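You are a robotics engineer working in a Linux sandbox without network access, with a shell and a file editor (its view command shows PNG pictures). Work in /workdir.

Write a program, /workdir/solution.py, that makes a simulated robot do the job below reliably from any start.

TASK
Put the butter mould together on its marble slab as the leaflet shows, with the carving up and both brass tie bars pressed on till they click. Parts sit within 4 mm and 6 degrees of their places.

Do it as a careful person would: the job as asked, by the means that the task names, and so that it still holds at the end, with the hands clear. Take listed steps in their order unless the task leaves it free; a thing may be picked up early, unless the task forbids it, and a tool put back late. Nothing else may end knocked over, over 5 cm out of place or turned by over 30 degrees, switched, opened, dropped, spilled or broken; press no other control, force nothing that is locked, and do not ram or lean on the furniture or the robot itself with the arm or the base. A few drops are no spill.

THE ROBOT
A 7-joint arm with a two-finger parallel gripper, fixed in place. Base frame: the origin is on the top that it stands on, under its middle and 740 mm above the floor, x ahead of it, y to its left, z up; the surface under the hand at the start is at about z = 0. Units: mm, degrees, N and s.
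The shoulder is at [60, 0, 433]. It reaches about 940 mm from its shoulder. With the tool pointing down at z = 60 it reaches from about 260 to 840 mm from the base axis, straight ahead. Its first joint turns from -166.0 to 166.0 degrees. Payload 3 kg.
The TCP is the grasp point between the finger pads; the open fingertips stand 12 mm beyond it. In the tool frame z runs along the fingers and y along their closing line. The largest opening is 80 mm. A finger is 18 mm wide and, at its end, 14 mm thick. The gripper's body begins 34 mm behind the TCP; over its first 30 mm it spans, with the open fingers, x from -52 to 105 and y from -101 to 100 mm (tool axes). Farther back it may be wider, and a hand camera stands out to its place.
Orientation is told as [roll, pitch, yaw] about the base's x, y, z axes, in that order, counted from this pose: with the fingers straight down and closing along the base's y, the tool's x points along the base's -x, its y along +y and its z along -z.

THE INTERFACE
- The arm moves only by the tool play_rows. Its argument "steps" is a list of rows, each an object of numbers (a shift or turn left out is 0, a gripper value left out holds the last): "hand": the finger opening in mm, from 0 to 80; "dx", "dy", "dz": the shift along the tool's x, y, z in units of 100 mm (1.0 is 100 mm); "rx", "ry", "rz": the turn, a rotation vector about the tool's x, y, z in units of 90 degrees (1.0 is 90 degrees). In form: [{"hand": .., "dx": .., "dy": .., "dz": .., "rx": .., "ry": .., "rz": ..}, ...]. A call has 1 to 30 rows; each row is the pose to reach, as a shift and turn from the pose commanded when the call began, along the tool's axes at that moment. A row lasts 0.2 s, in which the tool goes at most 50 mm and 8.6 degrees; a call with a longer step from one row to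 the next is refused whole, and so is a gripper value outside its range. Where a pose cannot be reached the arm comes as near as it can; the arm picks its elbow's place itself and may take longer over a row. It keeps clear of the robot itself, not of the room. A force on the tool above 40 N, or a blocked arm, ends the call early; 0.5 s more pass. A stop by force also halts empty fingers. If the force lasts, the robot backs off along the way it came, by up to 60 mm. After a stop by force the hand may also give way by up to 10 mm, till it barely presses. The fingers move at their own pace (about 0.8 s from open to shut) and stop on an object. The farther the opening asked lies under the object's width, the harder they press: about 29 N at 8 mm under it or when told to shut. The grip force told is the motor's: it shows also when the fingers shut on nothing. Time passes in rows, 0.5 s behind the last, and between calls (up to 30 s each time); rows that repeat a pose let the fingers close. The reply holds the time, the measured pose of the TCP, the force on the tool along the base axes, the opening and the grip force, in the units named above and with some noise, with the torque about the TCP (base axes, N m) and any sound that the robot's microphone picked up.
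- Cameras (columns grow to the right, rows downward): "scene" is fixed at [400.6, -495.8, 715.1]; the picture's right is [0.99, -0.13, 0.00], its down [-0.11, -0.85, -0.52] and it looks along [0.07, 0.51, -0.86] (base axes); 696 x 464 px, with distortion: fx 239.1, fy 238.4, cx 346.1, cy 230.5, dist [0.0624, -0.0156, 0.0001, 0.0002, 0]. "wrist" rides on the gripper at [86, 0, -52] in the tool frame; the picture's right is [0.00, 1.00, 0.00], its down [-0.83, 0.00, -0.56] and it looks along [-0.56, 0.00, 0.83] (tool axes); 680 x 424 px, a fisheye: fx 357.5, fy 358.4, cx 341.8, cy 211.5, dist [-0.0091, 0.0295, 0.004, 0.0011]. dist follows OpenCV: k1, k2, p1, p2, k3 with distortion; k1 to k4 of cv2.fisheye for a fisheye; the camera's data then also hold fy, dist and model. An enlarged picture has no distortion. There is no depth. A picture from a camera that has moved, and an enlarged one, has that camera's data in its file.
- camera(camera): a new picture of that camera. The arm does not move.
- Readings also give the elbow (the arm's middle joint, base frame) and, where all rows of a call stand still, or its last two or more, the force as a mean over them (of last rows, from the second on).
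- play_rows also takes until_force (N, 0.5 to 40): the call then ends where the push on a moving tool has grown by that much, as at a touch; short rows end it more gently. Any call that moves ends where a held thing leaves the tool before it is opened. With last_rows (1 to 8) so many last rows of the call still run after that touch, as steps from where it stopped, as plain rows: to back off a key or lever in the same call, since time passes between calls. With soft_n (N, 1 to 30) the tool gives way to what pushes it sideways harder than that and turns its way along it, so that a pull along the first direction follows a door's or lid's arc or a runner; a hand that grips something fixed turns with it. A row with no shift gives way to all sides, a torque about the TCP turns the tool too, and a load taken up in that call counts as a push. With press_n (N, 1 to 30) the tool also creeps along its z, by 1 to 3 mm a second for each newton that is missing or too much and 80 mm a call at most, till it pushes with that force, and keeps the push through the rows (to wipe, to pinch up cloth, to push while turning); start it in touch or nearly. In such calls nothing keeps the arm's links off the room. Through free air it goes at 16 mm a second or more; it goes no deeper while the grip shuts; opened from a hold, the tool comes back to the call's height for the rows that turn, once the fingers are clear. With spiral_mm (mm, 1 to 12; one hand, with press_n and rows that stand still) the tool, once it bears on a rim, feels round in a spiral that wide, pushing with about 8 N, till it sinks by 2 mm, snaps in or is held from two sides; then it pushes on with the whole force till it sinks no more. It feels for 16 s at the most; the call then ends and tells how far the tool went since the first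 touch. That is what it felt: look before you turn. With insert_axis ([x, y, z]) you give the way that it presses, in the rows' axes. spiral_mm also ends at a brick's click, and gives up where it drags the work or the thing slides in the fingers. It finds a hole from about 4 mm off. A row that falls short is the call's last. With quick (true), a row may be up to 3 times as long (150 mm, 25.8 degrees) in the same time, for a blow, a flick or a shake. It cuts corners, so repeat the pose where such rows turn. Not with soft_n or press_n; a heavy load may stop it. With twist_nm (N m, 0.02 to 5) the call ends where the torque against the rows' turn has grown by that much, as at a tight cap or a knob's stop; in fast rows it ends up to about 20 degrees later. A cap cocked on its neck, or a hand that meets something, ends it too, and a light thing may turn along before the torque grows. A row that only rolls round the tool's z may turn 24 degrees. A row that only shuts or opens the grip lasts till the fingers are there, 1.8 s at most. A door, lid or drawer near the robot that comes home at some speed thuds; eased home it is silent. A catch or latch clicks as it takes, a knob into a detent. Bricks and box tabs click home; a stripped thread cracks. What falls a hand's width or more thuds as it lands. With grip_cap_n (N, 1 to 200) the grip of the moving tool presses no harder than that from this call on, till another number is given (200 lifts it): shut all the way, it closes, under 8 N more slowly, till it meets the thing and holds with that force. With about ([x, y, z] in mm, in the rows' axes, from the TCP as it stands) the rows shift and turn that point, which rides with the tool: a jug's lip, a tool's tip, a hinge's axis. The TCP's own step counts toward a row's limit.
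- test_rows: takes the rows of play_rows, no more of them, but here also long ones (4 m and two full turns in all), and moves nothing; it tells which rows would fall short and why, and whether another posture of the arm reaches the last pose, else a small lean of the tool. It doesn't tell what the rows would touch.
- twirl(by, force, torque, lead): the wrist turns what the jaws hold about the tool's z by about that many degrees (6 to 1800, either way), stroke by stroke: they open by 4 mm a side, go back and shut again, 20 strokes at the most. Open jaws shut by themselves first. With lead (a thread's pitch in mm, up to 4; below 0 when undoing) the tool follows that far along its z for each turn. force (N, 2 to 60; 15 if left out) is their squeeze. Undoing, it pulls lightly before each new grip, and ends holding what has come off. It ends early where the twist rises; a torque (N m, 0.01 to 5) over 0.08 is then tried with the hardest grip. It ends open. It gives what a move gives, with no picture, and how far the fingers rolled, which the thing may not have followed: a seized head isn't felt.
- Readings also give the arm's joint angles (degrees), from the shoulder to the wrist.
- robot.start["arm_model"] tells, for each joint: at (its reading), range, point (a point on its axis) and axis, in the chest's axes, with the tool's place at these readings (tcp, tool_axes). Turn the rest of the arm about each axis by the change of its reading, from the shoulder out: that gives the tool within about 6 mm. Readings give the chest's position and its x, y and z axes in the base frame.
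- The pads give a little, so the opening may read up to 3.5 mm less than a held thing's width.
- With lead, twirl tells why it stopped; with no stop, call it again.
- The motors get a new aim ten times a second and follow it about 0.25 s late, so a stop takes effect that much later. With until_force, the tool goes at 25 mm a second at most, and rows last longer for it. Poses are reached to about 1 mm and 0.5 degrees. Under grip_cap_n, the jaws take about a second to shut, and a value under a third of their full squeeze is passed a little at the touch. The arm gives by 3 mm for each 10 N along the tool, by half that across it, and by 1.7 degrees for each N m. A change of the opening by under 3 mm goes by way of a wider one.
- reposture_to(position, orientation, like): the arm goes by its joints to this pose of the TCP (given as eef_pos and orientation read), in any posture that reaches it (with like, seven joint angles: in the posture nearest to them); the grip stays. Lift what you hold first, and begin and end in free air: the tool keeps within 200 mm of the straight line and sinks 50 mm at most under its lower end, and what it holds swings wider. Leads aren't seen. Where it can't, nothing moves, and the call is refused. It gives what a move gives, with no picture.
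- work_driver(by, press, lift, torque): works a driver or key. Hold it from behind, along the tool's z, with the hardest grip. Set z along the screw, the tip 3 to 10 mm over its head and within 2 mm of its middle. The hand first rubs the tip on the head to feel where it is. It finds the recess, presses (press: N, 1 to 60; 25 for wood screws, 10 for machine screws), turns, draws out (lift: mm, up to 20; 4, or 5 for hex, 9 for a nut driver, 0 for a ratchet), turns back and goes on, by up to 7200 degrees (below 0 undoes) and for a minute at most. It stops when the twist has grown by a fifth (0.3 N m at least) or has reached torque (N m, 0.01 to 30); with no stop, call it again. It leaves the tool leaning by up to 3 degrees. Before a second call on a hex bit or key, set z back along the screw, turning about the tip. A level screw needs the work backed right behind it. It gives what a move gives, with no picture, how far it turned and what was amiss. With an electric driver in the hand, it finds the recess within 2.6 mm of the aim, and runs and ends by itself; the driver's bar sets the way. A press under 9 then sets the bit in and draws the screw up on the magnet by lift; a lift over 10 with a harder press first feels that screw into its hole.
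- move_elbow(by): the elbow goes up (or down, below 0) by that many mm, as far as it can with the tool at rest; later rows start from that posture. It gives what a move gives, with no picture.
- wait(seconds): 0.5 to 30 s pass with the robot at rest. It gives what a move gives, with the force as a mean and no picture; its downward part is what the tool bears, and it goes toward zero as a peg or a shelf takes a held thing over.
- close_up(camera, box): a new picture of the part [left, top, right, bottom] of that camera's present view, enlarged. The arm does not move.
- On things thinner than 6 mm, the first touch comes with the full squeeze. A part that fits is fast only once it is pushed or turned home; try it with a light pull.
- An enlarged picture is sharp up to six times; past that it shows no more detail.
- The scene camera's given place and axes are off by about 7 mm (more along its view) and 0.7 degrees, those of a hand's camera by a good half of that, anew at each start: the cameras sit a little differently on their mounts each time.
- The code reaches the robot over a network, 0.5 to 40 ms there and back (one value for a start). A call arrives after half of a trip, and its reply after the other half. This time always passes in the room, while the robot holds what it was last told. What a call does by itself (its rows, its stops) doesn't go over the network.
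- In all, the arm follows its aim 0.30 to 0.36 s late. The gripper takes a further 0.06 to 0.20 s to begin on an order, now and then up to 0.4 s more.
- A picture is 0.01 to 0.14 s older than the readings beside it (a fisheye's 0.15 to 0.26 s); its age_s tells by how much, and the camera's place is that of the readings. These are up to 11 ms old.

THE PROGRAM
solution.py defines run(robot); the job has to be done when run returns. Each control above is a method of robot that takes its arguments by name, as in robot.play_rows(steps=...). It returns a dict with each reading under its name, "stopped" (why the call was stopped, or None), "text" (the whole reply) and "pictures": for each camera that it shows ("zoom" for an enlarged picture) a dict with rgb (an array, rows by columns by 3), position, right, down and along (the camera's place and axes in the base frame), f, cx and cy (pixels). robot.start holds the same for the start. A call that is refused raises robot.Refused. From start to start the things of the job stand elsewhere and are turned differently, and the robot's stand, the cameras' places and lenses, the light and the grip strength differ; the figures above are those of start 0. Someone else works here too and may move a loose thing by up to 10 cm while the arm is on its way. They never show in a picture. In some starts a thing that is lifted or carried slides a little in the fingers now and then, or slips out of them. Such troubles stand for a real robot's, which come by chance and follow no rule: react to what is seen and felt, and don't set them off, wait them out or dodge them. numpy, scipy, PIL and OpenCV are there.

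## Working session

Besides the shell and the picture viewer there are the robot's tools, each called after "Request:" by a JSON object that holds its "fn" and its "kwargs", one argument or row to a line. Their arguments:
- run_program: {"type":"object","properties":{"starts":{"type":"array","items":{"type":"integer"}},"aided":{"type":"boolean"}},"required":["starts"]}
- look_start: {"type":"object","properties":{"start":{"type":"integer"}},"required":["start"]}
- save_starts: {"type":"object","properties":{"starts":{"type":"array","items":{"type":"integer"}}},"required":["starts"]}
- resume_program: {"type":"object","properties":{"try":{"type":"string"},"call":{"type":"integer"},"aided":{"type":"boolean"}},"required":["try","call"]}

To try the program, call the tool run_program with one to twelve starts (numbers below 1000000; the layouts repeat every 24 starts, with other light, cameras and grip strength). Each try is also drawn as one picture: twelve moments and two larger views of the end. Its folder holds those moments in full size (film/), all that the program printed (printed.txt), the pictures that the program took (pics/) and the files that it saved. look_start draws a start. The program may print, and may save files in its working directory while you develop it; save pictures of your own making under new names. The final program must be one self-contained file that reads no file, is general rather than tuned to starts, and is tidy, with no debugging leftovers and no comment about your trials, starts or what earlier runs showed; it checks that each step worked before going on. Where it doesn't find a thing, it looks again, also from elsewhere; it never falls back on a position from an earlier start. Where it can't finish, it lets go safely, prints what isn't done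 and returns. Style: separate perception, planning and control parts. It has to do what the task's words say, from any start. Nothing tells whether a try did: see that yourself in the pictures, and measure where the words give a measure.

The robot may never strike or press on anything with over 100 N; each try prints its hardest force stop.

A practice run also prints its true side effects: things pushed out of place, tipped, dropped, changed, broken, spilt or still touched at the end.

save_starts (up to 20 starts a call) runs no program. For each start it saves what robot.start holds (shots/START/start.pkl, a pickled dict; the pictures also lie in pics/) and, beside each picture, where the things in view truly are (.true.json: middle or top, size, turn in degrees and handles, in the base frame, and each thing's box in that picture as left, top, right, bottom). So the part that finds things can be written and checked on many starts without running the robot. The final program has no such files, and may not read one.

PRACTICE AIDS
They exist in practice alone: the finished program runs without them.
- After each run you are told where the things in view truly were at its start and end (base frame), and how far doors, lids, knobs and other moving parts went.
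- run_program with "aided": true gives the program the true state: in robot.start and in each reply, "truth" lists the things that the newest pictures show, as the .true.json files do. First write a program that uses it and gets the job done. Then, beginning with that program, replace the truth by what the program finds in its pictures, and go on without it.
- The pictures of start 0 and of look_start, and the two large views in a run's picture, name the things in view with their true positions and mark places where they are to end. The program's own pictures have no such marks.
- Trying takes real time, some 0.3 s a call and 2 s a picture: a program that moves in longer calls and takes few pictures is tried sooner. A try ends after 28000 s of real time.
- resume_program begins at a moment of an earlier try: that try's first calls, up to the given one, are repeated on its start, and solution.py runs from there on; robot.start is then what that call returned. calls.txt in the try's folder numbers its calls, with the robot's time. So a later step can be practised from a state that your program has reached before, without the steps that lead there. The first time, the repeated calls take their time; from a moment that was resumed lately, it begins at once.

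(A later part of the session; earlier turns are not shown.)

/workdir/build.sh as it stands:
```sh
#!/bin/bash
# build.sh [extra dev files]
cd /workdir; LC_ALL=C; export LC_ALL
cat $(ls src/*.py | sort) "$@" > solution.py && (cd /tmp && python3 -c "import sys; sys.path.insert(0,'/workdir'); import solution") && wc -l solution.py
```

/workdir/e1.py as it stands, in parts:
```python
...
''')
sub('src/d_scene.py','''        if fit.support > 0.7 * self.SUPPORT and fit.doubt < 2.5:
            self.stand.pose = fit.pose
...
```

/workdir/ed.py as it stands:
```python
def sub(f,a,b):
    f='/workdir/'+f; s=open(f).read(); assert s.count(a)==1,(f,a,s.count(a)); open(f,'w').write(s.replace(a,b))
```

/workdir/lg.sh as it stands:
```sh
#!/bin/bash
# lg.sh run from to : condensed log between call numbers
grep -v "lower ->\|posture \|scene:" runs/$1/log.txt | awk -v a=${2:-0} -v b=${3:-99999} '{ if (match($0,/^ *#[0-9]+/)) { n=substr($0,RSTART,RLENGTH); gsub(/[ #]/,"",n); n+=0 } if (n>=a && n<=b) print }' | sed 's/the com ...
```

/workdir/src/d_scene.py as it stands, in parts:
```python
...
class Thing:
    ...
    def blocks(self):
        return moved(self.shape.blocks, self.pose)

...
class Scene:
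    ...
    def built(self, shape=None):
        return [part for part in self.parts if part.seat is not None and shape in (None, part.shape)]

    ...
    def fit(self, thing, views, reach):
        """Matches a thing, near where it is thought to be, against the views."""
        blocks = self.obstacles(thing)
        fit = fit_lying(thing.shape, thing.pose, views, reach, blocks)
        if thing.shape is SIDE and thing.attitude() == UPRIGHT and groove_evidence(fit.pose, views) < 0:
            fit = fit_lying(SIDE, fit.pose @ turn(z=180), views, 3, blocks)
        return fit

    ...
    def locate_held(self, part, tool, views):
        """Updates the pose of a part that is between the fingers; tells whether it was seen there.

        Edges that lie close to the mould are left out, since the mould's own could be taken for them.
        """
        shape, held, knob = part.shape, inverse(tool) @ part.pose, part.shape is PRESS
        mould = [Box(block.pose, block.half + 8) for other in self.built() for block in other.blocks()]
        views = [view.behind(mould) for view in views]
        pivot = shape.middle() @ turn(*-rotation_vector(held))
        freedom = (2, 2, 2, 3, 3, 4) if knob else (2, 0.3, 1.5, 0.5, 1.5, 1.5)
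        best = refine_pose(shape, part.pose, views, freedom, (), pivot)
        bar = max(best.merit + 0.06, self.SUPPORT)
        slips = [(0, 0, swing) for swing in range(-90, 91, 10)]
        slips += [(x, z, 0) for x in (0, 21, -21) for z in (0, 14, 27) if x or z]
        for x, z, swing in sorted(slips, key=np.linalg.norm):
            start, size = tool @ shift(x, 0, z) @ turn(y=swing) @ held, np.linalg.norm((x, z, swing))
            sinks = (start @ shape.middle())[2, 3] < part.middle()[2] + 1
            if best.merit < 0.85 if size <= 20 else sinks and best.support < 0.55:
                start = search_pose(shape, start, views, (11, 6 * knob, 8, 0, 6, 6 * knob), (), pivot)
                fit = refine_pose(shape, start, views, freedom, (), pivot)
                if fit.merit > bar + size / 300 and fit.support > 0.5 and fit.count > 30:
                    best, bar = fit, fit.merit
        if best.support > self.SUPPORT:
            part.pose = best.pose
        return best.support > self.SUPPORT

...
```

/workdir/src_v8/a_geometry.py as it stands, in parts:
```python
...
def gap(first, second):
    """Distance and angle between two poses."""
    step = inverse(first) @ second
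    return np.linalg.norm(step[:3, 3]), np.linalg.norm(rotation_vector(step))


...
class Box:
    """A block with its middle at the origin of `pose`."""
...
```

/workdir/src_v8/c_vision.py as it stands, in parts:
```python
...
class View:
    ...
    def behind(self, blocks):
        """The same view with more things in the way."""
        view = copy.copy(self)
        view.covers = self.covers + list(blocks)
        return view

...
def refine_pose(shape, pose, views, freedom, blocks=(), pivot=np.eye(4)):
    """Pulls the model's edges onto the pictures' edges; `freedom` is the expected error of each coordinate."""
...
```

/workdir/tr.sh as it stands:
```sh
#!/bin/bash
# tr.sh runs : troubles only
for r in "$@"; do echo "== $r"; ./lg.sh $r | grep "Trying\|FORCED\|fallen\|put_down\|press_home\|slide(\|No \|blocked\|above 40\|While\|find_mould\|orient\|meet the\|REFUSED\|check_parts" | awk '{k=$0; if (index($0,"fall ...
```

```bash
cd /workdir; python3 - <<'E'
from ed import sub
sub('src/d_scene.py','''        Edges that lie close to the mould are left out, since the mould's own could be taken for them.
''','''        Close to the mould, its edges could be taken for the part's; so a shift has to show in the other edges too.
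''')
sub('src/d_scene.py','''        mould = [Box(block.pose, block.half + 8) for other in self.built() for block in other.blocks()]
        views = [view.behind(mould) for view in views]
''','')
sub('src/d_scene.py','''        best = refine_pose(shape, part.pose, views, freedom, (), pivot)
''','''        mould = [Box(block.pose, block.half + 8) for other in self.built() for block in other.blocks()]
        best = min((refine_pose(shape, part.pose, views, freedom, blocks, pivot) for blocks in ((), mould)),
                   key=lambda fit: gap(part.pose, fit.pose)[0])
''')
E
time python3 t33.py '05[012]_*' '04[0-9]_*' '03*'; W=170 ./lg.sh 052_start313 325 365; W=170 ./lg.sh 052_start324 300 445 | grep -v "mould ->"
```

```text
39 87
rms
 [[0.52 0.42 1.86]
 [0.95 0.79 2.65]
 [0.46 0.43 1.84]
 [0.64 0.77 2.55]]
median
 [[0.2  0.35 0.36]
 [0.23 0.57 0.68]
 [0.2  0.29 0.34]
 [0.24 0.51 0.65]]
runs/051_start254 358 1 0 [ 0.6 -0.8  0.1] [ 1.  -1.8  0.5] [ 0.6 -0.8  0.1] [ 1.  -1.8  0.5]
runs/051_start265 331 2 0 [-1.5 -0.4  0.3] [-1.7 -0.7  0.4] [-1.5 -0.4  0.3] [-1.7 -0.7  0.4]
runs/051_start265 419 2 0 [ 1.1 -0.5 -0.6] [ 1.5 -0.5 -0.5] [ 1.1 -0.5 -0.6] [ 1.5 -0.5 -0.5]
runs/051_start265 460 1 1 [  2.7  -0.8 -16.6] [  2.8  -0.6 -16.7] [  2.7  -0.8 -16.6] [  2.8  -0.6 -16.7]
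runs/051_start265 516 1 0 [ 1.1 -0.1 -0.2] [ 1.9 -0.4 -0.5] [ 1.1 -0.1 -0.2] [ 1.9 -0.4 -0.5]
runs/052_start284 380 3 20 [ 1.1 -0.1 -1. ] [ 4.5 -1.3 -4.5] [-0.1 -0.1  0. ] [ 2.4  0.4 -2.2]
runs/052_start284 463 3 20 [ 1.5  0.  -1.5] [ 5.5  1.  -5.2] [-0.3  0.1 -0. ] [-0.1 -0.  -0.1]
runs/052_start300 195 1 9 [-0.4 -0.4  0.3] [-0.4 -0.6  0.4] [ 0.1 -0.2 -0.1] [-0.2 -2.   0.8]
runs/052_start313 340 1 10 [-0.2 -0.3 -0.1] [-0.3  2.3 15. ] [-0.2 -0.3 -0.1] [-0.3  2.3 15. ]
runs/040_start158 255 1 0 [-0.2 -0.5  0.7] [-0.3 -1.   1.4] [-0.1 -1.6  1.6] [-0.3 -1.3  1.7]
runs/040_start169 319 1 1 [ 0.4  0.4 -1. ] [ 0.2 -1.  -1.6] [ 0.4  0.4 -1. ] [ 0.2 -1.  -1.6]
runs/040_start178 298 1 1 [-0.3  1.   0.3] [-2.   0.2  1. ] [-0.3  1.   0.3] [-2.   0.2  1. ]
runs/040_start193 339 1 0 [-0.1 -0.8 -0.6] [ 0.2 -1.7 -1.4] [-0.1 -0.8 -0.6] [ 0.2 -1.7 -1.4]
#330 t624 line_up(P([-60. 0. 24.] -90))
 end board -> True [-1.6 0.1 -0.3 -0.5 0.1 0.5] sup 0.74 n73 d0.7
 mould -> True [ 0.4 -0.2 -0.1] z0.2 sup 0.76 n720 d0.1
 end board -> True [-0.2 0.1 -0.3 0. -0.1 -0.4] sup 0.74 n77 d0.7
 mould -> True [-0. -0.4 0.1] z0.3 sup 0.76 n699 d0.1
#346 t642 insert(P([-60. 0. 24.] -90))
 mould -> True [0.1 0. 0.1] z0.3 sup 0.75 n718 d0.1
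 seating [-0.6 -0.3 0.5 0.1 -0.9 0.4] sup 0.67 n62 d1.6
#354 t659 take(G(tie bar at [367.7 -86.6] grip [-12. 0. 15.] [ 0. 0. 180.] roll 0))
 tie bar -> True [ 0.4 -1. 0. 0. 0. -0. ] sup 0.96 n115 d0.2
#305 t492 take(G(tie bar at [ 280.5 -307.5] grip [ 0. 0. 15.] [ 0. 0. 180.] roll 0))
 tie bar -> True [-0.6 0.3 0. 0. 0. -0.1] sup 0.97 n115 d0.2
#317 t520 line_up(P([75. 0. 76.] 90))
 tie bar -> True [-2. -0.3 -0.4 0.1 -0.4 -0.1] sup 0.89 n72 d0.8
 tie bar -> True [ 0.1 -0. 0.1 -0. -0. 0.1] sup 0.94 n71 d0.8
#338 t545 insert(P([75. 0. 76.] 90))
 #340 play_rows pos [282.2, 133.9, 91.7] op 15.9: heard: snap | stopped in row 7: F, as far along as the tool got
 #341 play_rows pos [282.3, 133.9, 92.8] op 25.8: heard: pop
 seating [-1.3 -0.3 0.6 0.1 0.5 0.2] sup 0.84 n122 d0.7
#344 t556 take(G(tie bar at [ 179. -200.7] grip [-24. 0. 15.] [ 0. 0. 180.] roll 0))
 tie bar -> True [-1.4 0.3 -0. 0. -0. -0.3] sup 0.88 n115 d0.2
#360 t584 line_up(P([-75. 0. 76.] 90))
 tie bar -> True [-0.6 -0. 0.6 0. -0. 0.1] sup 0.86 n82 d0.4
 tie bar -> True [ 0. -0.2 0. 0.1 0. -0. ] sup 0.85 n83 d0.4
#382 t610 insert(P([-75. 0. 76.] 90))
 #384 play_rows pos [425.9, 84.2, 91.2] op 15.8: heard: snap | stopped in row 7: F, as far along as the tool got
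 seating [-0.9 -0.1 -0.1 0. 0.1 0.1] sup 0.93 n108 d0.8
#388 t619 take(G(butter press at [ 333.9 -148.7] grip [ 0. 0. 62.] [ 0. 0. -45.] roll 0))
 butter press -> True [ 1.2 -1.4 -0. 0. 0. 0.1] sup 0.70 n271 d0.2
#400 t640 line_up(P([ 0. 0. 40.] 0))
 butter press -> True [ 0.5 -1.5 -0. -0.2 0.2 -0.2] sup 0.71 n234 d0.4
 butter press -> True [0. 0.1 0.4 0.3 0.2 0. ] sup 0.74 n232 d0.4
#421 t663 insert(P([ 0. 0. 40.] 0))
 seating [ 0.4 0.9 -0.3 -0.1 -1.7 0.4] sup 0.69 n115 d0.5
#429 t681 inspect()
 seating [ 0.1 -0.7 -0.3 -0.2 -0.3 -0.1] sup 0.90 n312 d0.5
 seating [ 0.1 -0.7 -0.8 0.2 0.3 -0.2] sup 0.93 n237 d1.0
 seating [ 0.7 -0.8 -3. 0.3 0.7 -0.1] sup 0.57 n128 d0.8
 seating [-0.3 -0.3 -1.5 -0.2 -0.8 0.5] sup 0.63 n97 d0.8
 seating [-0.3 1. -0.7 1.2 -0.1 0.1] sup 0.93 n309 d0.5
#437 t692 press_home(tie bar)
 #442 play_rows pos [414.3, 63.3, 104.9] op 0.1: stopped in row 6: the force on the tool passed its limit at 40 N (the readings are from after the stop); 
 seating [0. 0. 0. 0. 0. 0.] sup 0.00 n0 dinf
 seating [-0.5 1. -0.5 0.4 -0.9 -0.1] sup 0.71 n283 d0.2
 seating [-0.8 -0.4 0.5 0.2 -0.2 0. ] sup 0.63 n295 d0.6
#444 t709 press_home(tie bar)
real	0m43.589s
user	1m23.226s
sys	0m0.834s
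```

```bash
cd /workdir; W=200 ./lg.sh 052_start324 436 470; cat runs/052_start324/printed.txt; ./build.sh dbg.py
```

```text
#437 t692 press_home(tie bar)
 #442 play_rows pos [414.3, 63.3, 104.9] op 0.1: stopped in row 6: the force on the tool passed its limit at 40 N (the readings are from after the stop); 
 mould -> True [-0.1 -0. 0. ] z1.1 sup 0.65 n2152 d0.1
 seating [0. 0. 0. 0. 0. 0.] sup 0.00 n0 dinf
 mould -> True [ 0. -0. -0.] z1.1 sup 0.70 n1867 d0.1
 seating [-0.5 1. -0.5 0.4 -0.9 -0.1] sup 0.71 n283 d0.2
 mould -> True [-0.3 0. 0. ] z0.8 sup 0.68 n1847 d0.1
 seating [-0.8 -0.4 0.5 0.2 -0.2 0. ] sup 0.63 n295 d0.6
#444 t709 press_home(tie bar)
 #450 play_rows pos [280.5, 127.5, 106.6] op 0.1: heard: snap | stopped in row 5: the force on the tool passed its limit at 40 N (the readings are from after the stop); 
#452 t727 withdraw()
The butter mould is put together.
END calls 457 t 733.2 cpu 47
The butter mould is put together.
END calls 457 t 733.2 cpu 47
2874 solution.py
```

Request:
{"fn": "run_program", "kwargs": {
  "starts": [284]
}}

```text
start 284: the program ran to its end; ended at 1154 s after 630 calls; force stops 0; side effects: none; picture: runs/053_start284/film.png
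truly, at the start (base frame, mm): marble slab middle [310.0, 43.0, 43.0], turned 135.0 degrees; carved plate middle [206.0, -138.0, 8.0], turned -97.0 degrees; grooved side board middle [448.0, 297.0, 32.0], turned 171.0 degrees; dark end board middle [432.0, 198.0, 32.0], turned -99.0 degrees; grooved side board middle [740.0, 228.0, 26.0], turned -6.0 degrees; dark end board middle [425.0, 155.0, 32.0], turned -99.0 degrees; butter press middle [83.0, -416.0, 37.0], turned -108.0 degrees; brass tie bar middle [241.0, -339.0, 8.0], turned -113.0 degrees; brass tie bar middle [100.0, -218.0, 8.0], turned -152.0 degrees; butter mould leaflet middle [502.0, -219.0, 133.0], turned -125.0 degrees; board stand middle [437.0, 226.0, 9.0], turned -99.0 degrees
truly, at the end (base frame, mm): marble slab middle [310.0, 43.0, 43.0], turned 135.0 degrees; carved plate middle [310.0, 43.0, 32.0], turned -45.0 degrees; grooved side board middle [282.0, 15.0, 50.0], turned -45.0 degrees; dark end board middle [267.0, 86.0, 50.0], turned 134.0 degrees; grooved side board middle [337.0, 70.0, 50.0], turned 135.0 degrees; dark end board middle [352.0, -1.0, 50.0], turned -45.0 degrees; butter press middle [308.0, 43.0, 77.0], turned -45.0 degrees; brass tie bar middle [363.0, -10.0, 84.0], turned -45.0 degrees; brass tie bar middle [257.0, 96.0, 84.0], turned -45.0 degrees; board stand middle [437.0, 228.0, 9.0], turned -99.0 degrees; butter mould leaflet middle [502.0, -219.0, 133.0], turned -125.0 degrees
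The butter mould is put together.
END calls 630 t 1153.9 cpu 111
```

```bash
cd /workdir; ./tr.sh 053_start284; W=170 ./lg.sh 053_start284 150 640 | grep -v "mould ->" | head -150
```

```text
== 053_start284
 orient ['0.293', '0.000'] up [ -0. 0. 100.]
Trying again: the fingers missed the carved plate
 fallen carved plate -> [210.3 -64. 8. ] att 2 up [ -0. 0. -100.] true None
#108 t186 slide(Slide(carved plate at [210.5 -63.7] by [ 59.9 -67.2]))
 orient ['0.000', '0.331'] up [ 0. 0. 100.]
Trying again: the side board slipped out of the fingers
Trying again: the end board slipped out of the fingers
#386 t737 put_down(P([550.1 140.5 52. ] 90))
Trying again: the tie bar slipped out of the fingers
 orient ['0.000', '-0.054', '-0.056', '-0.052'] up [ 0. 0. 100.]
Trying again: the butter press slipped out of the fingers
#161 t327 line_up(P([ 0. 0. 24.] 0))
 carved plate -> True [ 0.3 -1.2 -2.7 -0.3 -0.4 -0.3] sup 0.79 n280 d0.3
 carved plate -> True [-0.2 -0. -0.4 0.2 0. -0. ] sup 0.86 n288 d0.3
#185 t356 insert(P([ 0. 0. 24.] 0))
 seating [-0.4 -0.1 0.3 -0.1 0.2 0.2] sup 0.83 n295 d0.4
#191 t364 take(G(side board at [740.9 228.2] grip [-30. 0. 38.] [0. 0. 0.] roll 0))
 side board -> True [-1.5 0.5 0. 0. -0. -0.2] sup 0.93 n228 d0.2
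 #204 play_rows pos [709.6, 231.5, 122.4] op 0.3: stopped in row 7: the held thing left the tool; 
Trying again: the side board slipped out of the fingers
#206 t394 search(side board, [738.9 228.4 20. ])
 stand moved [ 6.4 1.8 -0.9]
 fallen side board -> [737.6 227.7 26. ] att 0 up [ -0. 0. 100.] true None
#220 t422 take(G(side board at [737.6 227.7] grip [-30. 0. 38.] [0. 0. 0.] roll 0))
 side board -> True [-0.6 -0.3 0. 0. -0. 0. ] sup 0.93 n229 d0.2
#231 t449 line_up(P([ 0. -39. 24.] 0))
 side board -> True [ 0.5 -0.1 0.1 0.4 0.4 0.8] sup 0.83 n128 d0.7
 side board -> True [ 0.3 -0.1 -0.1 0. 0.1 -0.3] sup 0.88 n127 d0.7
#252 t473 insert(P([ 0. -39. 24.] 0))
#253 t476 feel_in()
 #254 play_rows pos [358.6, 49.1, 60.6] op 17.6: the tool went since the first touch: [-0.7, 1.2, -0.9]
 seating [ 1.3 -0. -0.1 -0.4 -0.1 0.1] sup 0.90 n205 d1.0
#259 t507 take(G(side board at [448.7 297.7] grip [30. -0. 38.] [ 31.3 -0. 177.3] roll 0))
 side board -> True [ 1. -0. 0. 0. 0. -0.1] sup 0.96 n260 d0.2
#277 t540 line_up(P([ 0. 39. 24.] 180))
 side board -> True [ 0. 0.1 0.5 0.1 -0.5 0.9] sup 0.91 n70 d0.9
 side board -> True [-0.3 -0.1 -0.2 -0.1 -0.1 -0.3] sup 0.92 n70 d0.9
#296 t565 insert(P([ 0. 39. 24.] 180))
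 seating [-0.2 0.1 -0. -0.3 0. -0.2] sup 0.94 n230 d0.7
#305 t585 take(G(end board at [424.9 155.5] grip [-12. 0. 40.] [ 0. 0. 180.] roll 0))
 end board -> True [-0.5 -0.7 -0. 0. -0. -0.3] sup 0.81 n74 d0.4
#317 t609 line_up(P([-60. 0. 24.] 90))
 end board -> True [-1.5 -0. -0.8 -0.1 -0.4 -0.8] sup 0.80 n92 d0.9
 end board -> True [-0.2 0.1 -0.7 0. -0.4 -0. ] sup 0.84 n90 d0.9
#332 t625 insert(P([-60. 0. 24.] 90))
 seating [-0.2 0.2 0.7 -0.1 -0.7 0.4] sup 0.78 n60 d1.6
#340 t642 take(G(end board at [431.7 198.9] grip [-12. 0. 40.] [-31.3 0. 177.3] roll 0))
 end board -> True [-0.8 -1.5 -0. 0. 0. 0.1] sup 0.67 n74 d0.3
#351 t664 line_up(P([60. 0. 24.] 90))
 #353 play_rows pos [351.8, 136.0, 150.7] op 0.0: stopped in row 7: the held thing left the tool; 
Trying again: the end board slipped out of the fingers
#355 t669 search(end board, [341.8 131.2 20. ])
 fallen end board -> [419. 163.6 23. ] att 2 up [ 0. 100. 0.] true None
 fallen end board -> [418.8 164.3 23. ] att 2 up [ -0. 100. 0.] true None
#371 t699 take(G(end board at [422.9 189.9] grip [ 0. 11.3 12. ] [-107.3 107.3 33.8] roll 0))
 end board -> True [ 0.1 0. -0.2 -0. 0.1 0. ] sup 0.81 n124 d0.2
#381 t728 put_aside()
 end board -> True [ 0.4 -0.8 1.3 0.2 0.2 0.1] sup 0.74 n92 d0.9
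#386 t737 put_down(P([550.1 140.5 52. ] 90))
#393 t751 take(G(end board at [550.1 140.5] grip [-12. 0. 40.] [-31.3 0. 177.3] roll 0))
 end board -> True [-0.6 1.6 -0. -0. 0. -0.1] sup 0.80 n74 d0.3
#405 t775 line_up(P([60. 0. 24.] 90))
 end board -> True [-0.2 -0. -0.1 0.2 0.2 -0.2] sup 0.90 n46 d1.0
 end board -> True [ 0. -0. -0.2 0.1 0.2 0. ] sup 0.92 n42 d1.1
#422 t793 insert(P([60. 0. 24.] 90))
 seating [-0.4 -0.5 0.5 0.2 -0.8 0.2] sup 0.72 n62 d1.8
#430 t810 take(G(tie bar at [ 240.3 -337.8] grip [ 0. 0. 15.] [ 0. 0. 180.] roll 0))
 tie bar -> True [-0.9 0.2 0. 0. 0. -0.1] sup 0.96 n115 d0.2
#442 t834 line_up(P([-75. 0. 76.] 90))
 tie bar -> True [-2.1 -0.3 -0. 0.1 0.3 -0.1] sup 0.93 n83 d0.7
 tie bar -> True [ 0.2 -0.2 -0. 0.1 -0.1 -0.1] sup 0.96 n78 d0.8
#461 t855 insert(P([-75. 0. 76.] 90))
#462 t858 feel_in()
 #463 play_rows pos [362.3, -10.8, 91.2] op 15.7: the tool went since the first touch: [-0.3, 0.1, -1.1] | heard: snap | stopped in row 3: it sank and bears again, or is 
 seating [-0.5 -0.1 0.3 0. 0.4 0. ] sup 0.94 n122 d0.7
#468 t867 take(G(tie bar at [ 99. -217.2] grip [-12. 0. 16.6] [-15.7 0. 179.3] roll 0))
 tie bar -> True [-0.4 -0.4 0. 0. 0. 0.1] sup 0.96 n108 d0.2
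 #482 play_rows pos [105.0, -228.3, 88.2] op 0.0: stopped in row 6: the held thing left the tool; 
Trying again: the tie bar slipped out of the fingers
#484 t896 search(tie bar, [ 99.4 -218.1 20. ])
 fallen tie bar -> [ 106.9 -218.7 8. ] att 2 up [ 0. -100. -0.] true None
 fallen tie bar -> [ 107.1 -218.7 8. ] att 0 up [ 0. 0. 100.] true None
 orient ['0.000', '-0.054', '-0.056', '-0.052'] up [ 0. 0. 100.]
#506 t938 take(G(tie bar at [ 107.1 -218.7] grip [-12. 0. 16.6] [-15.7 0. 179.3] roll 0))
 tie bar -> True [-0.1 0.1 0. 0. 0. -0. ] sup 0.96 n108 d0.2
#521 t968 line_up(P([75. 0. 76.] 90))
 tie bar -> True [-1.5 -0.2 -0. 0.1 -0.1 0. ] sup 0.87 n70 d0.9
 tie bar -> True [-0.3 -0. 0.1 0. 0.2 -0.1] sup 0.90 n69 d0.9
#539 t994 insert(P([75. 0. 76.] 90))
 #541 play_rows pos [264.9, 103.9, 92.6] op 15.8: heard: snap | stopped in row 7: F, as far along as the tool got
 seating [-0.5 -0.4 -0.1 0. 0.1 0.1] sup 0.97 n108 d0.8
#545 t1004 take(G(butter press at [ 82. -414.1] grip [ 0. 0. 62.] [ 23.5 9.7 -133.3] roll 0))
 butter press -> True [-0.4 -1. -0. 0. -0. -0.2] sup 0.85 n189 d0.2
#564 t1040 line_up(P([ 0. 0. 40.] 0))
 #565 play_rows pos [82.7, -414.8, 155.6] op 0.1: stopped in row 1: the held thing left the tool; 
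Trying again: the butter press slipped out of the fingers
#566 t1042 search(butter press, [ 82.7 -414.6 20. ])
 fallen butter press -> [ 83.3 -419.9 5.9] att 0 up [ 0. 0. 100.] true None
#580 t1068 take(G(butter press at [ 83.3 -419.9] grip [ 0. 0. 62.] [-15.7 15.7 89. ] roll 0))
 butter press -> True [ 0.3 0.8 -0. -0. -0. -0. ] sup 0.83 n242 d0.2
#593 t1095 line_up(P([ 0. 0. 40.] 180))
 butter press -> True [ 1.5 1.4 -2. -0.6 0.9 5.3] sup 0.68 n203 d0.4
 butter press -> True [-0.4 -0.2 -0.4 -0.3 -0.9 -0.1] sup 0.73 n201 d0.4
#610 t1118 insert(P([ 0. 0. 40.] 180))
 seating [-1.1 -0.1 -2.6 -0.6 0.2 0. ] sup 0.66 n131 d0.5
#618 t1135 inspect()
 seating [ 0.1 -0.3 -0.5 -0.4 -0.1 -0.2] sup 0.89 n297 d0.7
 seating [-0.9 0.4 -0.7 -0.1 -0.8 0.5] sup 0.52 n128 d0.8
 seating [-0.1 0.5 1. 1.4 -0.2 -0. ] sup 0.92 n302 d0.5
 seating [0. 0. 0. 0. 0. 0.] sup 0.00 n0 dinf
 seating [-0.6 0.1 -1.3 0.2 0.3 -0.1] sup 0.94 n235 d1.0
 seating [-1. -0. -1.1 0. -0.4 0.1] sup 0.71 n97 d0.8
 seating [-0.2 -0.4 -0.1 0.2 -0. 0.1] sup 0.83 n295 d0.6
 seating [-0.8 -1.3 -0.1 -0.5 -0. -0.1] sup 0.74 n284 d0.2
#626 t1145 withdraw()
The butter mould is put together.
END calls 630 t 1153.9 cpu 111
```

```bash
cd /workdir; ./build.sh; cp solution.py final_v9.py; rm -rf src_v9; cp -r src src_v9; awk 'length>120' solution.py | wc -l; python3 -m pyflakes solution.py 2>&1 | head; grep -n "open(\|pickle\|truth\|DEV\|print(" solution.py; head -30 solution.py
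```

```text
2751 solution.py
0
python3.13: No module named pyflakes
2498:                print(f"No {shape.name} was found so far.")
2726:                print(f"Trying again: {trouble}")
2744:        print("Not done: " + "; ".join(undone) if undone else "The butter mould is put together.")
"""Assembles the butter mould on its marble slab, in the order of the leaflet.

The file has five parts: geometry and part models, perception, planning, control, and the job itself.
Lengths are in mm, angles in degrees, forces in N.  A pose is a 4x4 matrix in the base frame.
"""
import copy
import itertools
from contextlib import contextmanager, suppress
from dataclasses import dataclass, field, replace
from functools import lru_cache

import cv2
import numpy as np
from scipy import fft, ndimage
from scipy.spatial.transform import Rotation

# ======================================================================================
# Geometry
# ======================================================================================

TOOL_DOWN = np.diag([-1.0, 1.0, -1.0, 1.0])
UP = np.array([0.0, 0.0, 1.0])


def shift(x=0.0, y=0.0, z=0.0):
    pose = np.eye(4)
    pose[:3, 3] = x, y, z
    return pose
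```

Request:
{"fn": "run_program", "kwargs": {
  "starts": [336,337,338,339,340,341,342,343,344,345,346,356]
}}

```text
start 336: the program ran to its end; ended at 639 s after 394 calls; force stops 1, the hardest at 42 N; side effects: none; picture: runs/054_start336/film.png
truly, at the start (base frame, mm): marble slab middle [324.0, 112.0, 43.0], turned 135.0 degrees; carved plate middle [229.0, -33.0, 8.0], turned -141.0 degrees; grooved side board middle [574.0, 355.0, 32.0], turned 138.0 degrees; dark end board middle [507.0, 280.0, 32.0], turned -132.0 degrees; grooved side board middle [539.0, 316.0, 32.0], turned 138.0 degrees; dark end board middle [478.0, 247.0, 32.0], turned -132.0 degrees; butter press middle [386.0, -247.0, 37.0], turned 66.0 degrees; brass tie bar middle [180.0, -217.0, 8.0], turned -162.0 degrees; brass tie bar middle [108.0, -327.0, 8.0], turned 56.0 degrees; board stand middle [526.0, 301.0, 9.0], turned -132.0 degrees
truly, at the end (base frame, mm): marble slab middle [323.0, 111.0, 43.0], turned 135.0 degrees; carved plate middle [323.0, 112.0, 32.0], turned -46.0 degrees; grooved side board middle [350.0, 139.0, 50.0], turned 135.0 degrees; dark end board middle [280.0, 153.0, 50.0], turned 135.0 degrees; grooved side board middle [294.0, 84.0, 50.0], turned -45.0 degrees; dark end board middle [364.0, 69.0, 50.0], turned 135.0 degrees; butter press middle [322.0, 111.0, 77.0], turned 135.0 degrees; brass tie bar middle [376.0, 58.0, 84.0], turned 134.0 degrees; brass tie bar middle [270.0, 165.0, 84.0], turned 135.0 degrees; board stand middle [525.0, 300.0, 9.0], turned -132.0 degrees; butter mould leaflet middle [627.0, -67.0, 133.0], turned -127.0 degrees
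The butter mould is put together.

start 337: the program ran to its end; ended at 917 s after 549 calls; force stops 0; side effects: none; picture: runs/054_start337/film.png
truly, at the start (base frame, mm): marble slab middle [249.0, 252.0, 43.0], turned -145.0 degrees; carved plate middle [216.0, 39.0, 8.0], turned -68.0 degrees; grooved side board middle [223.0, 685.0, 26.0], turned 0.0 degrees; dark end board middle [266.0, 463.0, 32.0], turned -87.0 degrees; grooved side board middle [464.0, 646.0, 26.0], turned 64.0 degrees; dark end board middle [268.0, 419.0, 32.0], turned -87.0 degrees; butter press middle [321.0, 38.0, 37.0], turned -100.0 degrees; brass tie bar middle [491.0, -26.0, 8.0], turned -62.0 degrees; brass tie bar middle [368.0, -87.0, 8.0], turned -145.0 degrees; board stand middle [265.0, 491.0, 9.0], turned -87.0 degrees; butter mould leaflet middle [537.0, 278.0, 133.0], turned -99.0 degrees
truly, at the end (base frame, mm): marble slab middle [249.0, 252.0, 43.0], turned -145.0 degrees; carved plate middle [249.0, 253.0, 32.0], turned 35.0 degrees; grooved side board middle [272.0, 220.0, 50.0], turned 35.0 degrees; dark end board middle [299.0, 287.0, 50.0], turned -145.0 degrees; grooved side board middle [227.0, 284.0, 50.0], turned -145.0 degrees; dark end board middle [201.0, 217.0, 50.0], turned 35.0 degrees; butter press middle [249.0, 252.0, 77.0], turned -145.0 degrees; brass tie bar middle [188.0, 209.0, 84.0], turned -144.0 degrees; brass tie bar middle [310.0, 296.0, 84.0], turned 35.0 degrees; butter mould leaflet middle [537.0, 278.0, 133.0], turned -99.0 degrees; board stand middle [264.0, 493.0, 9.0], turned -87.0 degrees
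The butter mould is put together.

start 338: the program ran to its end; ended at 542 s after 349 calls; force stops 0; side effects: none; picture: runs/054_start338/film.png
truly, at the start (base frame, mm): marble slab middle [241.0, 528.0, 43.0], turned -177.0 degrees; carved plate middle [135.0, 333.0, 8.0], turned -76.0 degrees; grooved side board middle [175.0, 815.0, 32.0], turned -178.0 degrees; dark end board middle [178.0, 715.0, 32.0], turned -88.0 degrees; grooved side board middle [176.0, 763.0, 32.0], turned -178.0 degrees; dark end board middle [179.0, 672.0, 32.0], turned -88.0 degrees; butter press middle [365.0, 210.0, 37.0], turned 167.0 degrees; brass tie bar middle [359.0, 339.0, 8.0], turned -108.0 degrees; brass tie bar middle [297.0, 103.0, 8.0], turned 119.0 degrees; butter mould leaflet middle [534.0, 487.0, 133.0], turned -87.0 degrees
truly, at the end (base frame, mm): marble slab middle [241.0, 528.0, 43.0], turned -177.0 degrees; grooved side board middle [240.0, 566.0, 50.0], turned -177.0 degrees; dark end board middle [181.0, 524.0, 50.0], turned -177.0 degrees; grooved side board middle [243.0, 488.0, 50.0], turned 3.0 degrees; dark end board middle [302.0, 529.0, 50.0], turned -178.0 degrees; butter press middle [242.0, 526.0, 77.0], turned -177.0 degrees; brass tie bar middle [316.0, 531.0, 84.0], turned -177.0 degrees; brass tie bar middle [166.0, 524.0, 84.0], turned -177.0 degrees; butter mould leaflet middle [534.0, 487.0, 133.0], turned -87.0 degrees; board stand middle [176.0, 749.0, 9.0], turned -89.0 degrees
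The butter mould is put together.

start 339: the program ran to its end; ended at 863 s after 523 calls; force stops 0; side effects: none; picture: runs/054_start339/film.png
truly, at the start (base frame, mm): marble slab middle [407.0, 249.0, 43.0], turned -2.0 degrees; carved plate middle [596.0, 167.0, 8.0], turned -11.0 degrees; grooved side board middle [351.0, 373.0, 26.0], turned -168.0 degrees; dark end board middle [203.0, 280.0, 32.0], turned 0.0 degrees; grooved side board middle [28.0, 329.0, 26.0], turned -99.0 degrees; dark end board middle [247.0, 280.0, 32.0], turned 0.0 degrees; butter press middle [639.0, 327.0, 37.0], turned 15.0 degrees; brass tie bar middle [785.0, 317.0, 8.0], turned 158.0 degrees; brass tie bar middle [866.0, 83.0, 8.0], turned 60.0 degrees
truly, at the end (base frame, mm): marble slab middle [407.0, 249.0, 43.0], turned -2.0 degrees; carved plate middle [406.0, 249.0, 32.0], turned -2.0 degrees; grooved side board middle [408.0, 288.0, 50.0], turned 178.0 degrees; dark end board middle [347.0, 250.0, 50.0], turned -2.0 degrees; grooved side board middle [405.0, 209.0, 50.0], turned -2.0 degrees; dark end board middle [466.0, 246.0, 50.0], turned -2.0 degrees; butter press middle [406.0, 248.0, 77.0], turned -2.0 degrees; brass tie bar middle [332.0, 252.0, 84.0], turned 178.0 degrees; brass tie bar middle [482.0, 246.0, 84.0], turned -2.0 degrees; butter mould leaflet middle [374.0, 535.0, 133.0], turned 1.0 degrees; board stand middle [175.0, 280.0, 9.0], turned 0.0 degrees
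Trying again: the fingers missed the tie bar
Trying again: the tie bar slipped out of the fingers
Trying again: the tie bar slipped out of the fingers
The butter mould is put together.

start 340: the program ran to its end; ended at 650 s after 407 calls; force stops 0; side effects: none; picture: runs/054_start340/film.png
truly, at the start (base frame, mm): marble slab middle [347.0, 88.0, 43.0], turned -67.0 degrees; carved plate middle [245.0, -92.0, 8.0], turned -42.0 degrees; grooved side board middle [594.0, 296.0, 32.0], turned 170.0 degrees; dark end board middle [577.0, 198.0, 32.0], turned -100.0 degrees; grooved side board middle [585.0, 245.0, 32.0], turned 170.0 degrees; dark end board middle [569.0, 154.0, 32.0], turned -100.0 degrees; butter press middle [216.0, -226.0, 37.0], turned 176.0 degrees; brass tie bar middle [306.0, -394.0, 8.0], turned -139.0 degrees; brass tie bar middle [19.0, -229.0, 8.0], turned -131.0 degrees; butter mould leaflet middle [616.0, -110.0, 133.0], turned -141.0 degrees; board stand middle [582.0, 225.0, 9.0], turned -100.0 degrees
truly, at the end (base frame, mm): marble slab middle [346.0, 88.0, 43.0], turned -67.0 degrees; carved plate middle [345.0, 88.0, 32.0], turned 113.0 degrees; grooved side board middle [382.0, 104.0, 50.0], turned 113.0 degrees; dark end board middle [369.0, 32.0, 50.0], turned -67.0 degrees; grooved side board middle [310.0, 72.0, 50.0], turned -67.0 degrees; dark end board middle [322.0, 143.0, 50.0], turned -67.0 degrees; butter press middle [347.0, 88.0, 77.0], turned -67.0 degrees; brass tie bar middle [316.0, 157.0, 84.0], turned -67.0 degrees; brass tie bar middle [375.0, 19.0, 84.0], turned -66.0 degrees; board stand middle [582.0, 226.0, 9.0], turned -100.0 degrees; butter mould leaflet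 middle [616.0, -110.0, 133.0], turned -141.0 degrees
The butter mould is put together.

start 341: the program ran to its end; ended at 1428 s after 827 calls; force stops 0; side effects: none; picture: runs/054_start341/film.png
truly, at the start (base frame, mm): marble slab middle [417.0, 114.0, 43.0], turned 152.0 degrees; carved plate middle [255.0, 16.0, 8.0], turned -157.0 degrees; grooved side board middle [515.0, 331.0, 26.0], turned 31.0 degrees; dark end board middle [684.0, 163.0, 32.0], turned -123.0 degrees; grooved side board middle [725.0, 452.0, 26.0], turned 113.0 degrees; dark end board middle [660.0, 126.0, 32.0], turned -123.0 degrees; butter press middle [346.0, -146.0, 37.0], turned 13.0 degrees; brass tie bar middle [181.0, -170.0, 8.0], turned -67.0 degrees; brass tie bar middle [284.0, -264.0, 8.0], turned 55.0 degrees; butter mould leaflet middle [590.0, -195.0, 133.0], turned -144.0 degrees
truly, at the end (base frame, mm): marble slab middle [416.0, 114.0, 43.0], turned 152.0 degrees; carved plate middle [416.0, 114.0, 32.0], turned -28.0 degrees; grooved side board middle [398.0, 80.0, 50.0], turned -28.0 degrees; dark end board middle [362.0, 142.0, 50.0], turned 153.0 degrees; grooved side board middle [434.0, 149.0, 50.0], turned 152.0 degrees; dark end board middle [469.0, 86.0, 50.0], turned -27.0 degrees; butter press middle [417.0, 114.0, 77.0], turned 152.0 degrees; brass tie bar middle [483.0, 79.0, 84.0], turned -28.0 degrees; brass tie bar middle [350.0, 149.0, 84.0], turned 152.0 degrees; butter mould leaflet middle [590.0, -195.0, 133.0], turned -144.0 degrees; board stand middle [700.0, 187.0, 9.0], turned -123.0 degrees
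Trying again: the side board slipped out of the fingers
Trying again: the end board slipped out of the fingers
Trying again: the end board slipped out of the fingers
Trying again: the tie bar slipped out of the fingers
Trying again: the tie bar did not go in
Trying again: the tie bar did not go in
Trying again: the tie bar slipped out of the fingers
The butter mould is put together.

start 342: the program ran to its end; ended at 1404 s after 798 calls; force stops 2, the hardest at 40 N; side effects: none; picture: runs/054_start342/film.png
truly, at the start (base frame, mm): marble slab middle [347.0, -46.0, 43.0], turned -51.0 degrees; carved plate middle [371.0, -286.0, 8.0], turned -179.0 degrees; grooved side board middle [834.0, -289.0, 26.0], turned 145.0 degrees; dark end board middle [587.0, -271.0, 32.0], turned 158.0 degrees; grooved side board middle [790.0, -123.0, 26.0], turned -17.0 degrees; dark end board middle [547.0, -254.0, 32.0], turned 158.0 degrees; butter press middle [181.0, -265.0, 37.0], turned 148.0 degrees; brass tie bar middle [31.0, -175.0, 8.0], turned 164.0 degrees; brass tie bar middle [58.0, -345.0, 8.0], turned -133.0 degrees
truly, at the end (base frame, mm): marble slab middle [344.0, -48.0, 43.0], turned -49.0 degrees; grooved side board middle [374.0, -23.0, 50.0], turned 131.0 degrees; dark end board middle [383.0, -94.0, 50.0], turned 130.0 degrees; grooved side board middle [314.0, -74.0, 50.0], turned -49.0 degrees; dark end board middle [304.0, -4.0, 50.0], turned 130.0 degrees; butter press middle [344.0, -48.0, 77.0], turned 130.0 degrees; brass tie bar middle [296.0, 9.0, 84.0], turned -50.0 degrees; brass tie bar middle [393.0, -105.0, 84.0], turned -49.0 degrees; board stand middle [614.0, -282.0, 9.0], turned 157.0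 degrees
Trying again: the carved plate slipped out of the fingers
Trying again: the side board slipped out of the fingers
Trying again: the side board slipped out of the fingers
Trying again: the fingers missed the tie bar
Trying again: the butter press slipped out of the fingers
Trying again: the hand was held up on its way
Trying again: the tie bar did not go in
Trying again: the tie bar slipped out of the fingers
Trying again: the tie bar did not go in
Trying again: the butter press slipped out of the fingers
The butter mould is put together.

start 343: the program ran to its end; ended at 578 s after 385 calls; force stops 0; side effects: none; picture: runs/054_start343/film.png
truly, at the start (base frame, mm): marble slab middle [410.0, 144.0, 43.0], turned -36.0 degrees; carved plate middle [252.0, 30.0, 8.0], turned -116.0 degrees; grooved side board middle [839.0, 259.0, 26.0], turned 153.0 degrees; dark end board middle [581.0, 269.0, 32.0], turned -140.0 degrees; grooved side board middle [617.0, 300.0, 32.0], turned 130.0 degrees; dark end board middle [547.0, 241.0, 32.0], turned -140.0 degrees; butter press middle [372.0, -103.0, 37.0], turned -121.0 degrees; brass tie bar middle [277.0, -237.0, 8.0], turned -111.0 degrees; brass tie bar middle [97.0, -314.0, 8.0], turned -123.0 degrees; butter mould leaflet middle [652.0, -131.0, 133.0], turned -130.0 degrees; board stand middle [602.0, 287.0, 9.0], turned -140.0 degrees
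truly, at the end (base frame, mm): marble slab middle [409.0, 144.0, 43.0], turned -36.0 degrees; carved plate middle [408.0, 144.0, 32.0], turned -36.0 degrees; grooved side board middle [432.0, 175.0, 50.0], turned 144.0 degrees; dark end board middle [360.0, 179.0, 50.0], turned 143.0 degrees; grooved side board middle [386.0, 112.0, 50.0], turned -36.0 degrees; dark end board middle [457.0, 107.0, 50.0], turned 144.0 degrees; butter press middle [410.0, 142.0, 77.0], turned -36.0 degrees; brass tie bar middle [469.0, 99.0, 84.0], turned -36.0 degrees; brass tie bar middle [349.0, 188.0, 84.0], turned -37.0 degrees; board stand middle [602.0, 287.0, 9.0], turned -140.0 degrees; butter mould leaflet middle [652.0, -131.0, 133.0], turned -130.0 degrees
The butter mould is put together.

start 344: the program ran to its end; ended at 713 s after 434 calls; force stops 0; side effects: none; picture: runs/054_start344/film.png
truly, at the start (base frame, mm): marble slab middle [230.0, 491.0, 43.0], turned -89.0 degrees; carved plate middle [379.0, 367.0, 8.0], turned -95.0 degrees; grooved side board middle [236.0, 805.0, 32.0], turned -167.0 degrees; dark end board middle [259.0, 708.0, 32.0], turned -77.0 degrees; grooved side board middle [373.0, 596.0, 26.0], turned -105.0 degrees; dark end board middle [269.0, 665.0, 32.0], turned -77.0 degrees; butter press middle [349.0, 70.0, 37.0], turned -122.0 degrees; brass tie bar middle [461.0, 166.0, 8.0], turned 98.0 degrees; brass tie bar middle [204.0, 264.0, 8.0], turned 104.0 degrees; butter mould leaflet middle [557.0, 431.0, 133.0], turned -97.0 degrees
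truly, at the end (base frame, mm): marble slab middle [230.0, 491.0, 43.0], turned -89.0 degrees; carved plate middle [230.0, 490.0, 32.0], turned -89.0 degrees; grooved side board middle [269.0, 491.0, 50.0], turned 91.0 degrees; dark end board middle [231.0, 431.0, 50.0], turned -89.0 degrees; grooved side board middle [191.0, 490.0, 50.0], turned -89.0 degrees; dark end board middle [230.0, 551.0, 50.0], turned -89.0 degrees; butter press middle [230.0, 489.0, 77.0], turned -88.0 degrees; brass tie bar middle [228.0, 566.0, 84.0], turned -89.0 degrees; brass tie bar middle [231.0, 416.0, 84.0], turned 91.0 degrees; butter mould leaflet middle [557.0, 431.0, 133.0], turned -97.0 degrees; board stand middle [250.0, 746.0, 9.0], turned -78.0 degrees
Trying again: the carved plate is no longer at its place
The butter mould is put together.

start 345: the program ran to its end; ended at 570 s after 360 calls; force stops 0; side effects: none; picture: runs/054_start345/film.png
truly, at the start (base frame, mm): marble slab middle [407.0, 115.0, 43.0], turned -136.0 degrees; carved plate middle [334.0, -92.0, 8.0], turned -175.0 degrees; grooved side board middle [775.0, 316.0, 26.0], turned -56.0 degrees; dark end board middle [649.0, 184.0, 32.0], turned -114.0 degrees; grooved side board middle [551.0, 287.0, 26.0], turned -153.0 degrees; dark end board middle [630.0, 144.0, 32.0], turned -114.0 degrees; butter press middle [313.0, -278.0, 37.0], turned -154.0 degrees; brass tie bar middle [231.0, -188.0, 8.0], turned 143.0 degrees; brass tie bar middle [89.0, -252.0, 8.0], turned 39.0 degrees; butter mould leaflet middle [614.0, -113.0, 133.0], turned -136.0 degrees
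truly, at the end (base frame, mm): marble slab middle [407.0, 115.0, 43.0], turned -136.0 degrees; carved plate middle [407.0, 115.0, 32.0], turned -136.0 degrees; grooved side board middle [434.0, 86.0, 50.0], turned 44.0 degrees; dark end board middle [452.0, 156.0, 50.0], turned 43.0 degrees; grooved side board middle [381.0, 143.0, 50.0], turned -136.0 degrees; dark end board middle [364.0, 73.0, 50.0], turned 43.0 degrees; butter press middle [407.0, 115.0, 77.0], turned -136.0 degrees; brass tie bar middle [461.0, 167.0, 84.0], turned -136.0 degrees; brass tie bar middle [353.0, 63.0, 84.0], turned -136.0 degrees; butter mould leaflet middle [614.0, -113.0, 133.0], turned -136.0 degrees; board stand middle [659.0, 208.0, 9.0], turned -114.0 degrees
The butter mould is put together.

start 346: the program ran to its end; ended at 824 s after 476 calls; force stops 0; side effects: none; picture: runs/054_start346/film.png
truly, at the start (base frame, mm): marble slab middle [224.0, 322.0, 43.0], turned -170.0 degrees; carved plate middle [195.0, 87.0, 8.0], turned -72.0 degrees; grooved side board middle [373.0, 370.0, 26.0], turned -90.0 degrees; dark end board middle [263.0, 502.0, 32.0], turned -85.0 degrees; grooved side board middle [221.0, 702.0, 26.0], turned 157.0 degrees; dark end board middle [267.0, 458.0, 32.0], turned -85.0 degrees; butter press middle [362.0, 158.0, 37.0], turned -86.0 degrees; brass tie bar middle [324.0, 15.0, 8.0], turned 75.0 degrees; brass tie bar middle [269.0, -121.0, 8.0], turned -46.0 degrees; butter mould leaflet middle [556.0, 192.0, 133.0], turned -88.0 degrees
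truly, at the end (base frame, mm): marble slab middle [224.0, 321.0, 43.0], turned -170.0 degrees; carved plate middle [224.0, 322.0, 32.0], turned 11.0 degrees; grooved side board middle [217.0, 360.0, 50.0], turned -169.0 degrees; dark end board middle [165.0, 310.0, 50.0], turned -169.0 degrees; grooved side board middle [232.0, 283.0, 50.0], turned 10.0 degrees; dark end board middle [284.0, 332.0, 50.0], turned -169.0 degrees; butter press middle [225.0, 321.0, 77.0], turned 11.0 degrees; brass tie bar middle [150.0, 308.0, 84.0], turned 10.0 degrees; brass tie bar middle [298.0, 335.0, 84.0], turned 11.0 degrees; board stand middle [260.0, 530.0, 9.0], turned -85.0 degrees; butter mould leaflet middle [556.0, 192.0, 133.0], turned -88.0 degrees
The butter mould is put together.

start 356: the program ran to its end; ended at 611 s after 387 calls; force stops 0; side effects: none; picture: runs/054_start356/film.png
truly, at the start (base frame, mm): marble slab middle [310.0, 43.0, 43.0], turned 135.0 degrees; carved plate middle [206.0, -138.0, 8.0], turned -97.0 degrees; grooved side board middle [448.0, 297.0, 32.0], turned 171.0 degrees; dark end board middle [432.0, 198.0, 32.0], turned -99.0 degrees; grooved side board middle [740.0, 228.0, 26.0], turned -6.0 degrees; dark end board middle [425.0, 155.0, 32.0], turned -99.0 degrees; butter press middle [83.0, -416.0, 37.0], turned -108.0 degrees; brass tie bar middle [241.0, -339.0, 8.0], turned -113.0 degrees; brass tie bar middle [100.0, -218.0, 8.0], turned -152.0 degrees; butter mould leaflet middle [502.0, -219.0, 133.0], turned -125.0 degrees; board stand middle [437.0, 226.0, 9.0], turned -99.0 degrees
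truly, at the end (base frame, mm): marble slab middle [310.0, 42.0, 43.0], turned 135.0 degrees; carved plate middle [309.0, 42.0, 32.0], turned -46.0 degrees; grooved side board middle [282.0, 14.0, 50.0], turned -46.0 degrees; dark end board middle [268.0, 85.0, 50.0], turned -45.0 degrees; grooved side board middle [338.0, 69.0, 50.0], turned 135.0 degrees; dark end board middle [351.0, -2.0, 50.0], turned -46.0 degrees; butter press middle [308.0, 43.0, 77.0], turned -45.0 degrees; brass tie bar middle [362.0, -11.0, 84.0], turned -46.0 degrees; brass tie bar middle [257.0, 96.0, 84.0], turned -46.0 degrees; board stand middle [437.0, 226.0, 9.0], turned -99.0 degrees; butter mould leaflet middle [502.0, -219.0, 133.0], turned -125.0 degrees
The butter mould is put together.
```

```bash
cd /workdir; cat chk.py; python3 chk.py 054_start336:323:111 054_start337:249:252 054_start338:241:528 054_start339:407:249 054_start340:346:88 054_start341:416:114 054_start342:344:-48 054_start343:409:144 054_start344:230:491 054_start345:407:115 054_start346:224:321 054_start356:310:42
```

```text
import sys,glob,json,os
import numpy as np,cv2
from PIL import Image
sys.path.insert(0,'/workdir')
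from dev import *
# last wrist picture, and the last one before the press goes in, cropped round the slab
def pics(run): return sorted(glob.glob(run+'/pics/*_wrist.json'),key=lambda f:int(os.path.basename(f).split('_')[0]))
ims=[]
for arg in sys.argv[1:]:
    run,x,y=arg.split(':'); c=np.array([float(x),float(y),45.]); fs=pics('runs/'+run); row=[]
    def crop(f):
        v=View(load_pic(f[:-5]),Lens(),[]); d=np.linalg.norm(v.eye()-c)
        if not v.sees(c[None],margin=10)[0] or d>420: return None
        q=v.project(c[None])[0]; R=int(357*120/d); M=np.float32([[100/R,0,100-q[0]*100/R],[0,100/R,100-q[1]*100/R]])
        return cv2.warpAffine(v.rgb.astype(np.uint8),M*1.5,(300,300))
    cs=[i for i in map(crop,fs[len(fs)//3:]) if i is not None]
    mid=cs[len(cs)//3]; last=cs[-2].copy(); cv2.putText(last,run[4:],(4,18),0,0.6,(255,255,0),2); ims+=[last,mid]
montage(ims,'v/a.png',6)
```

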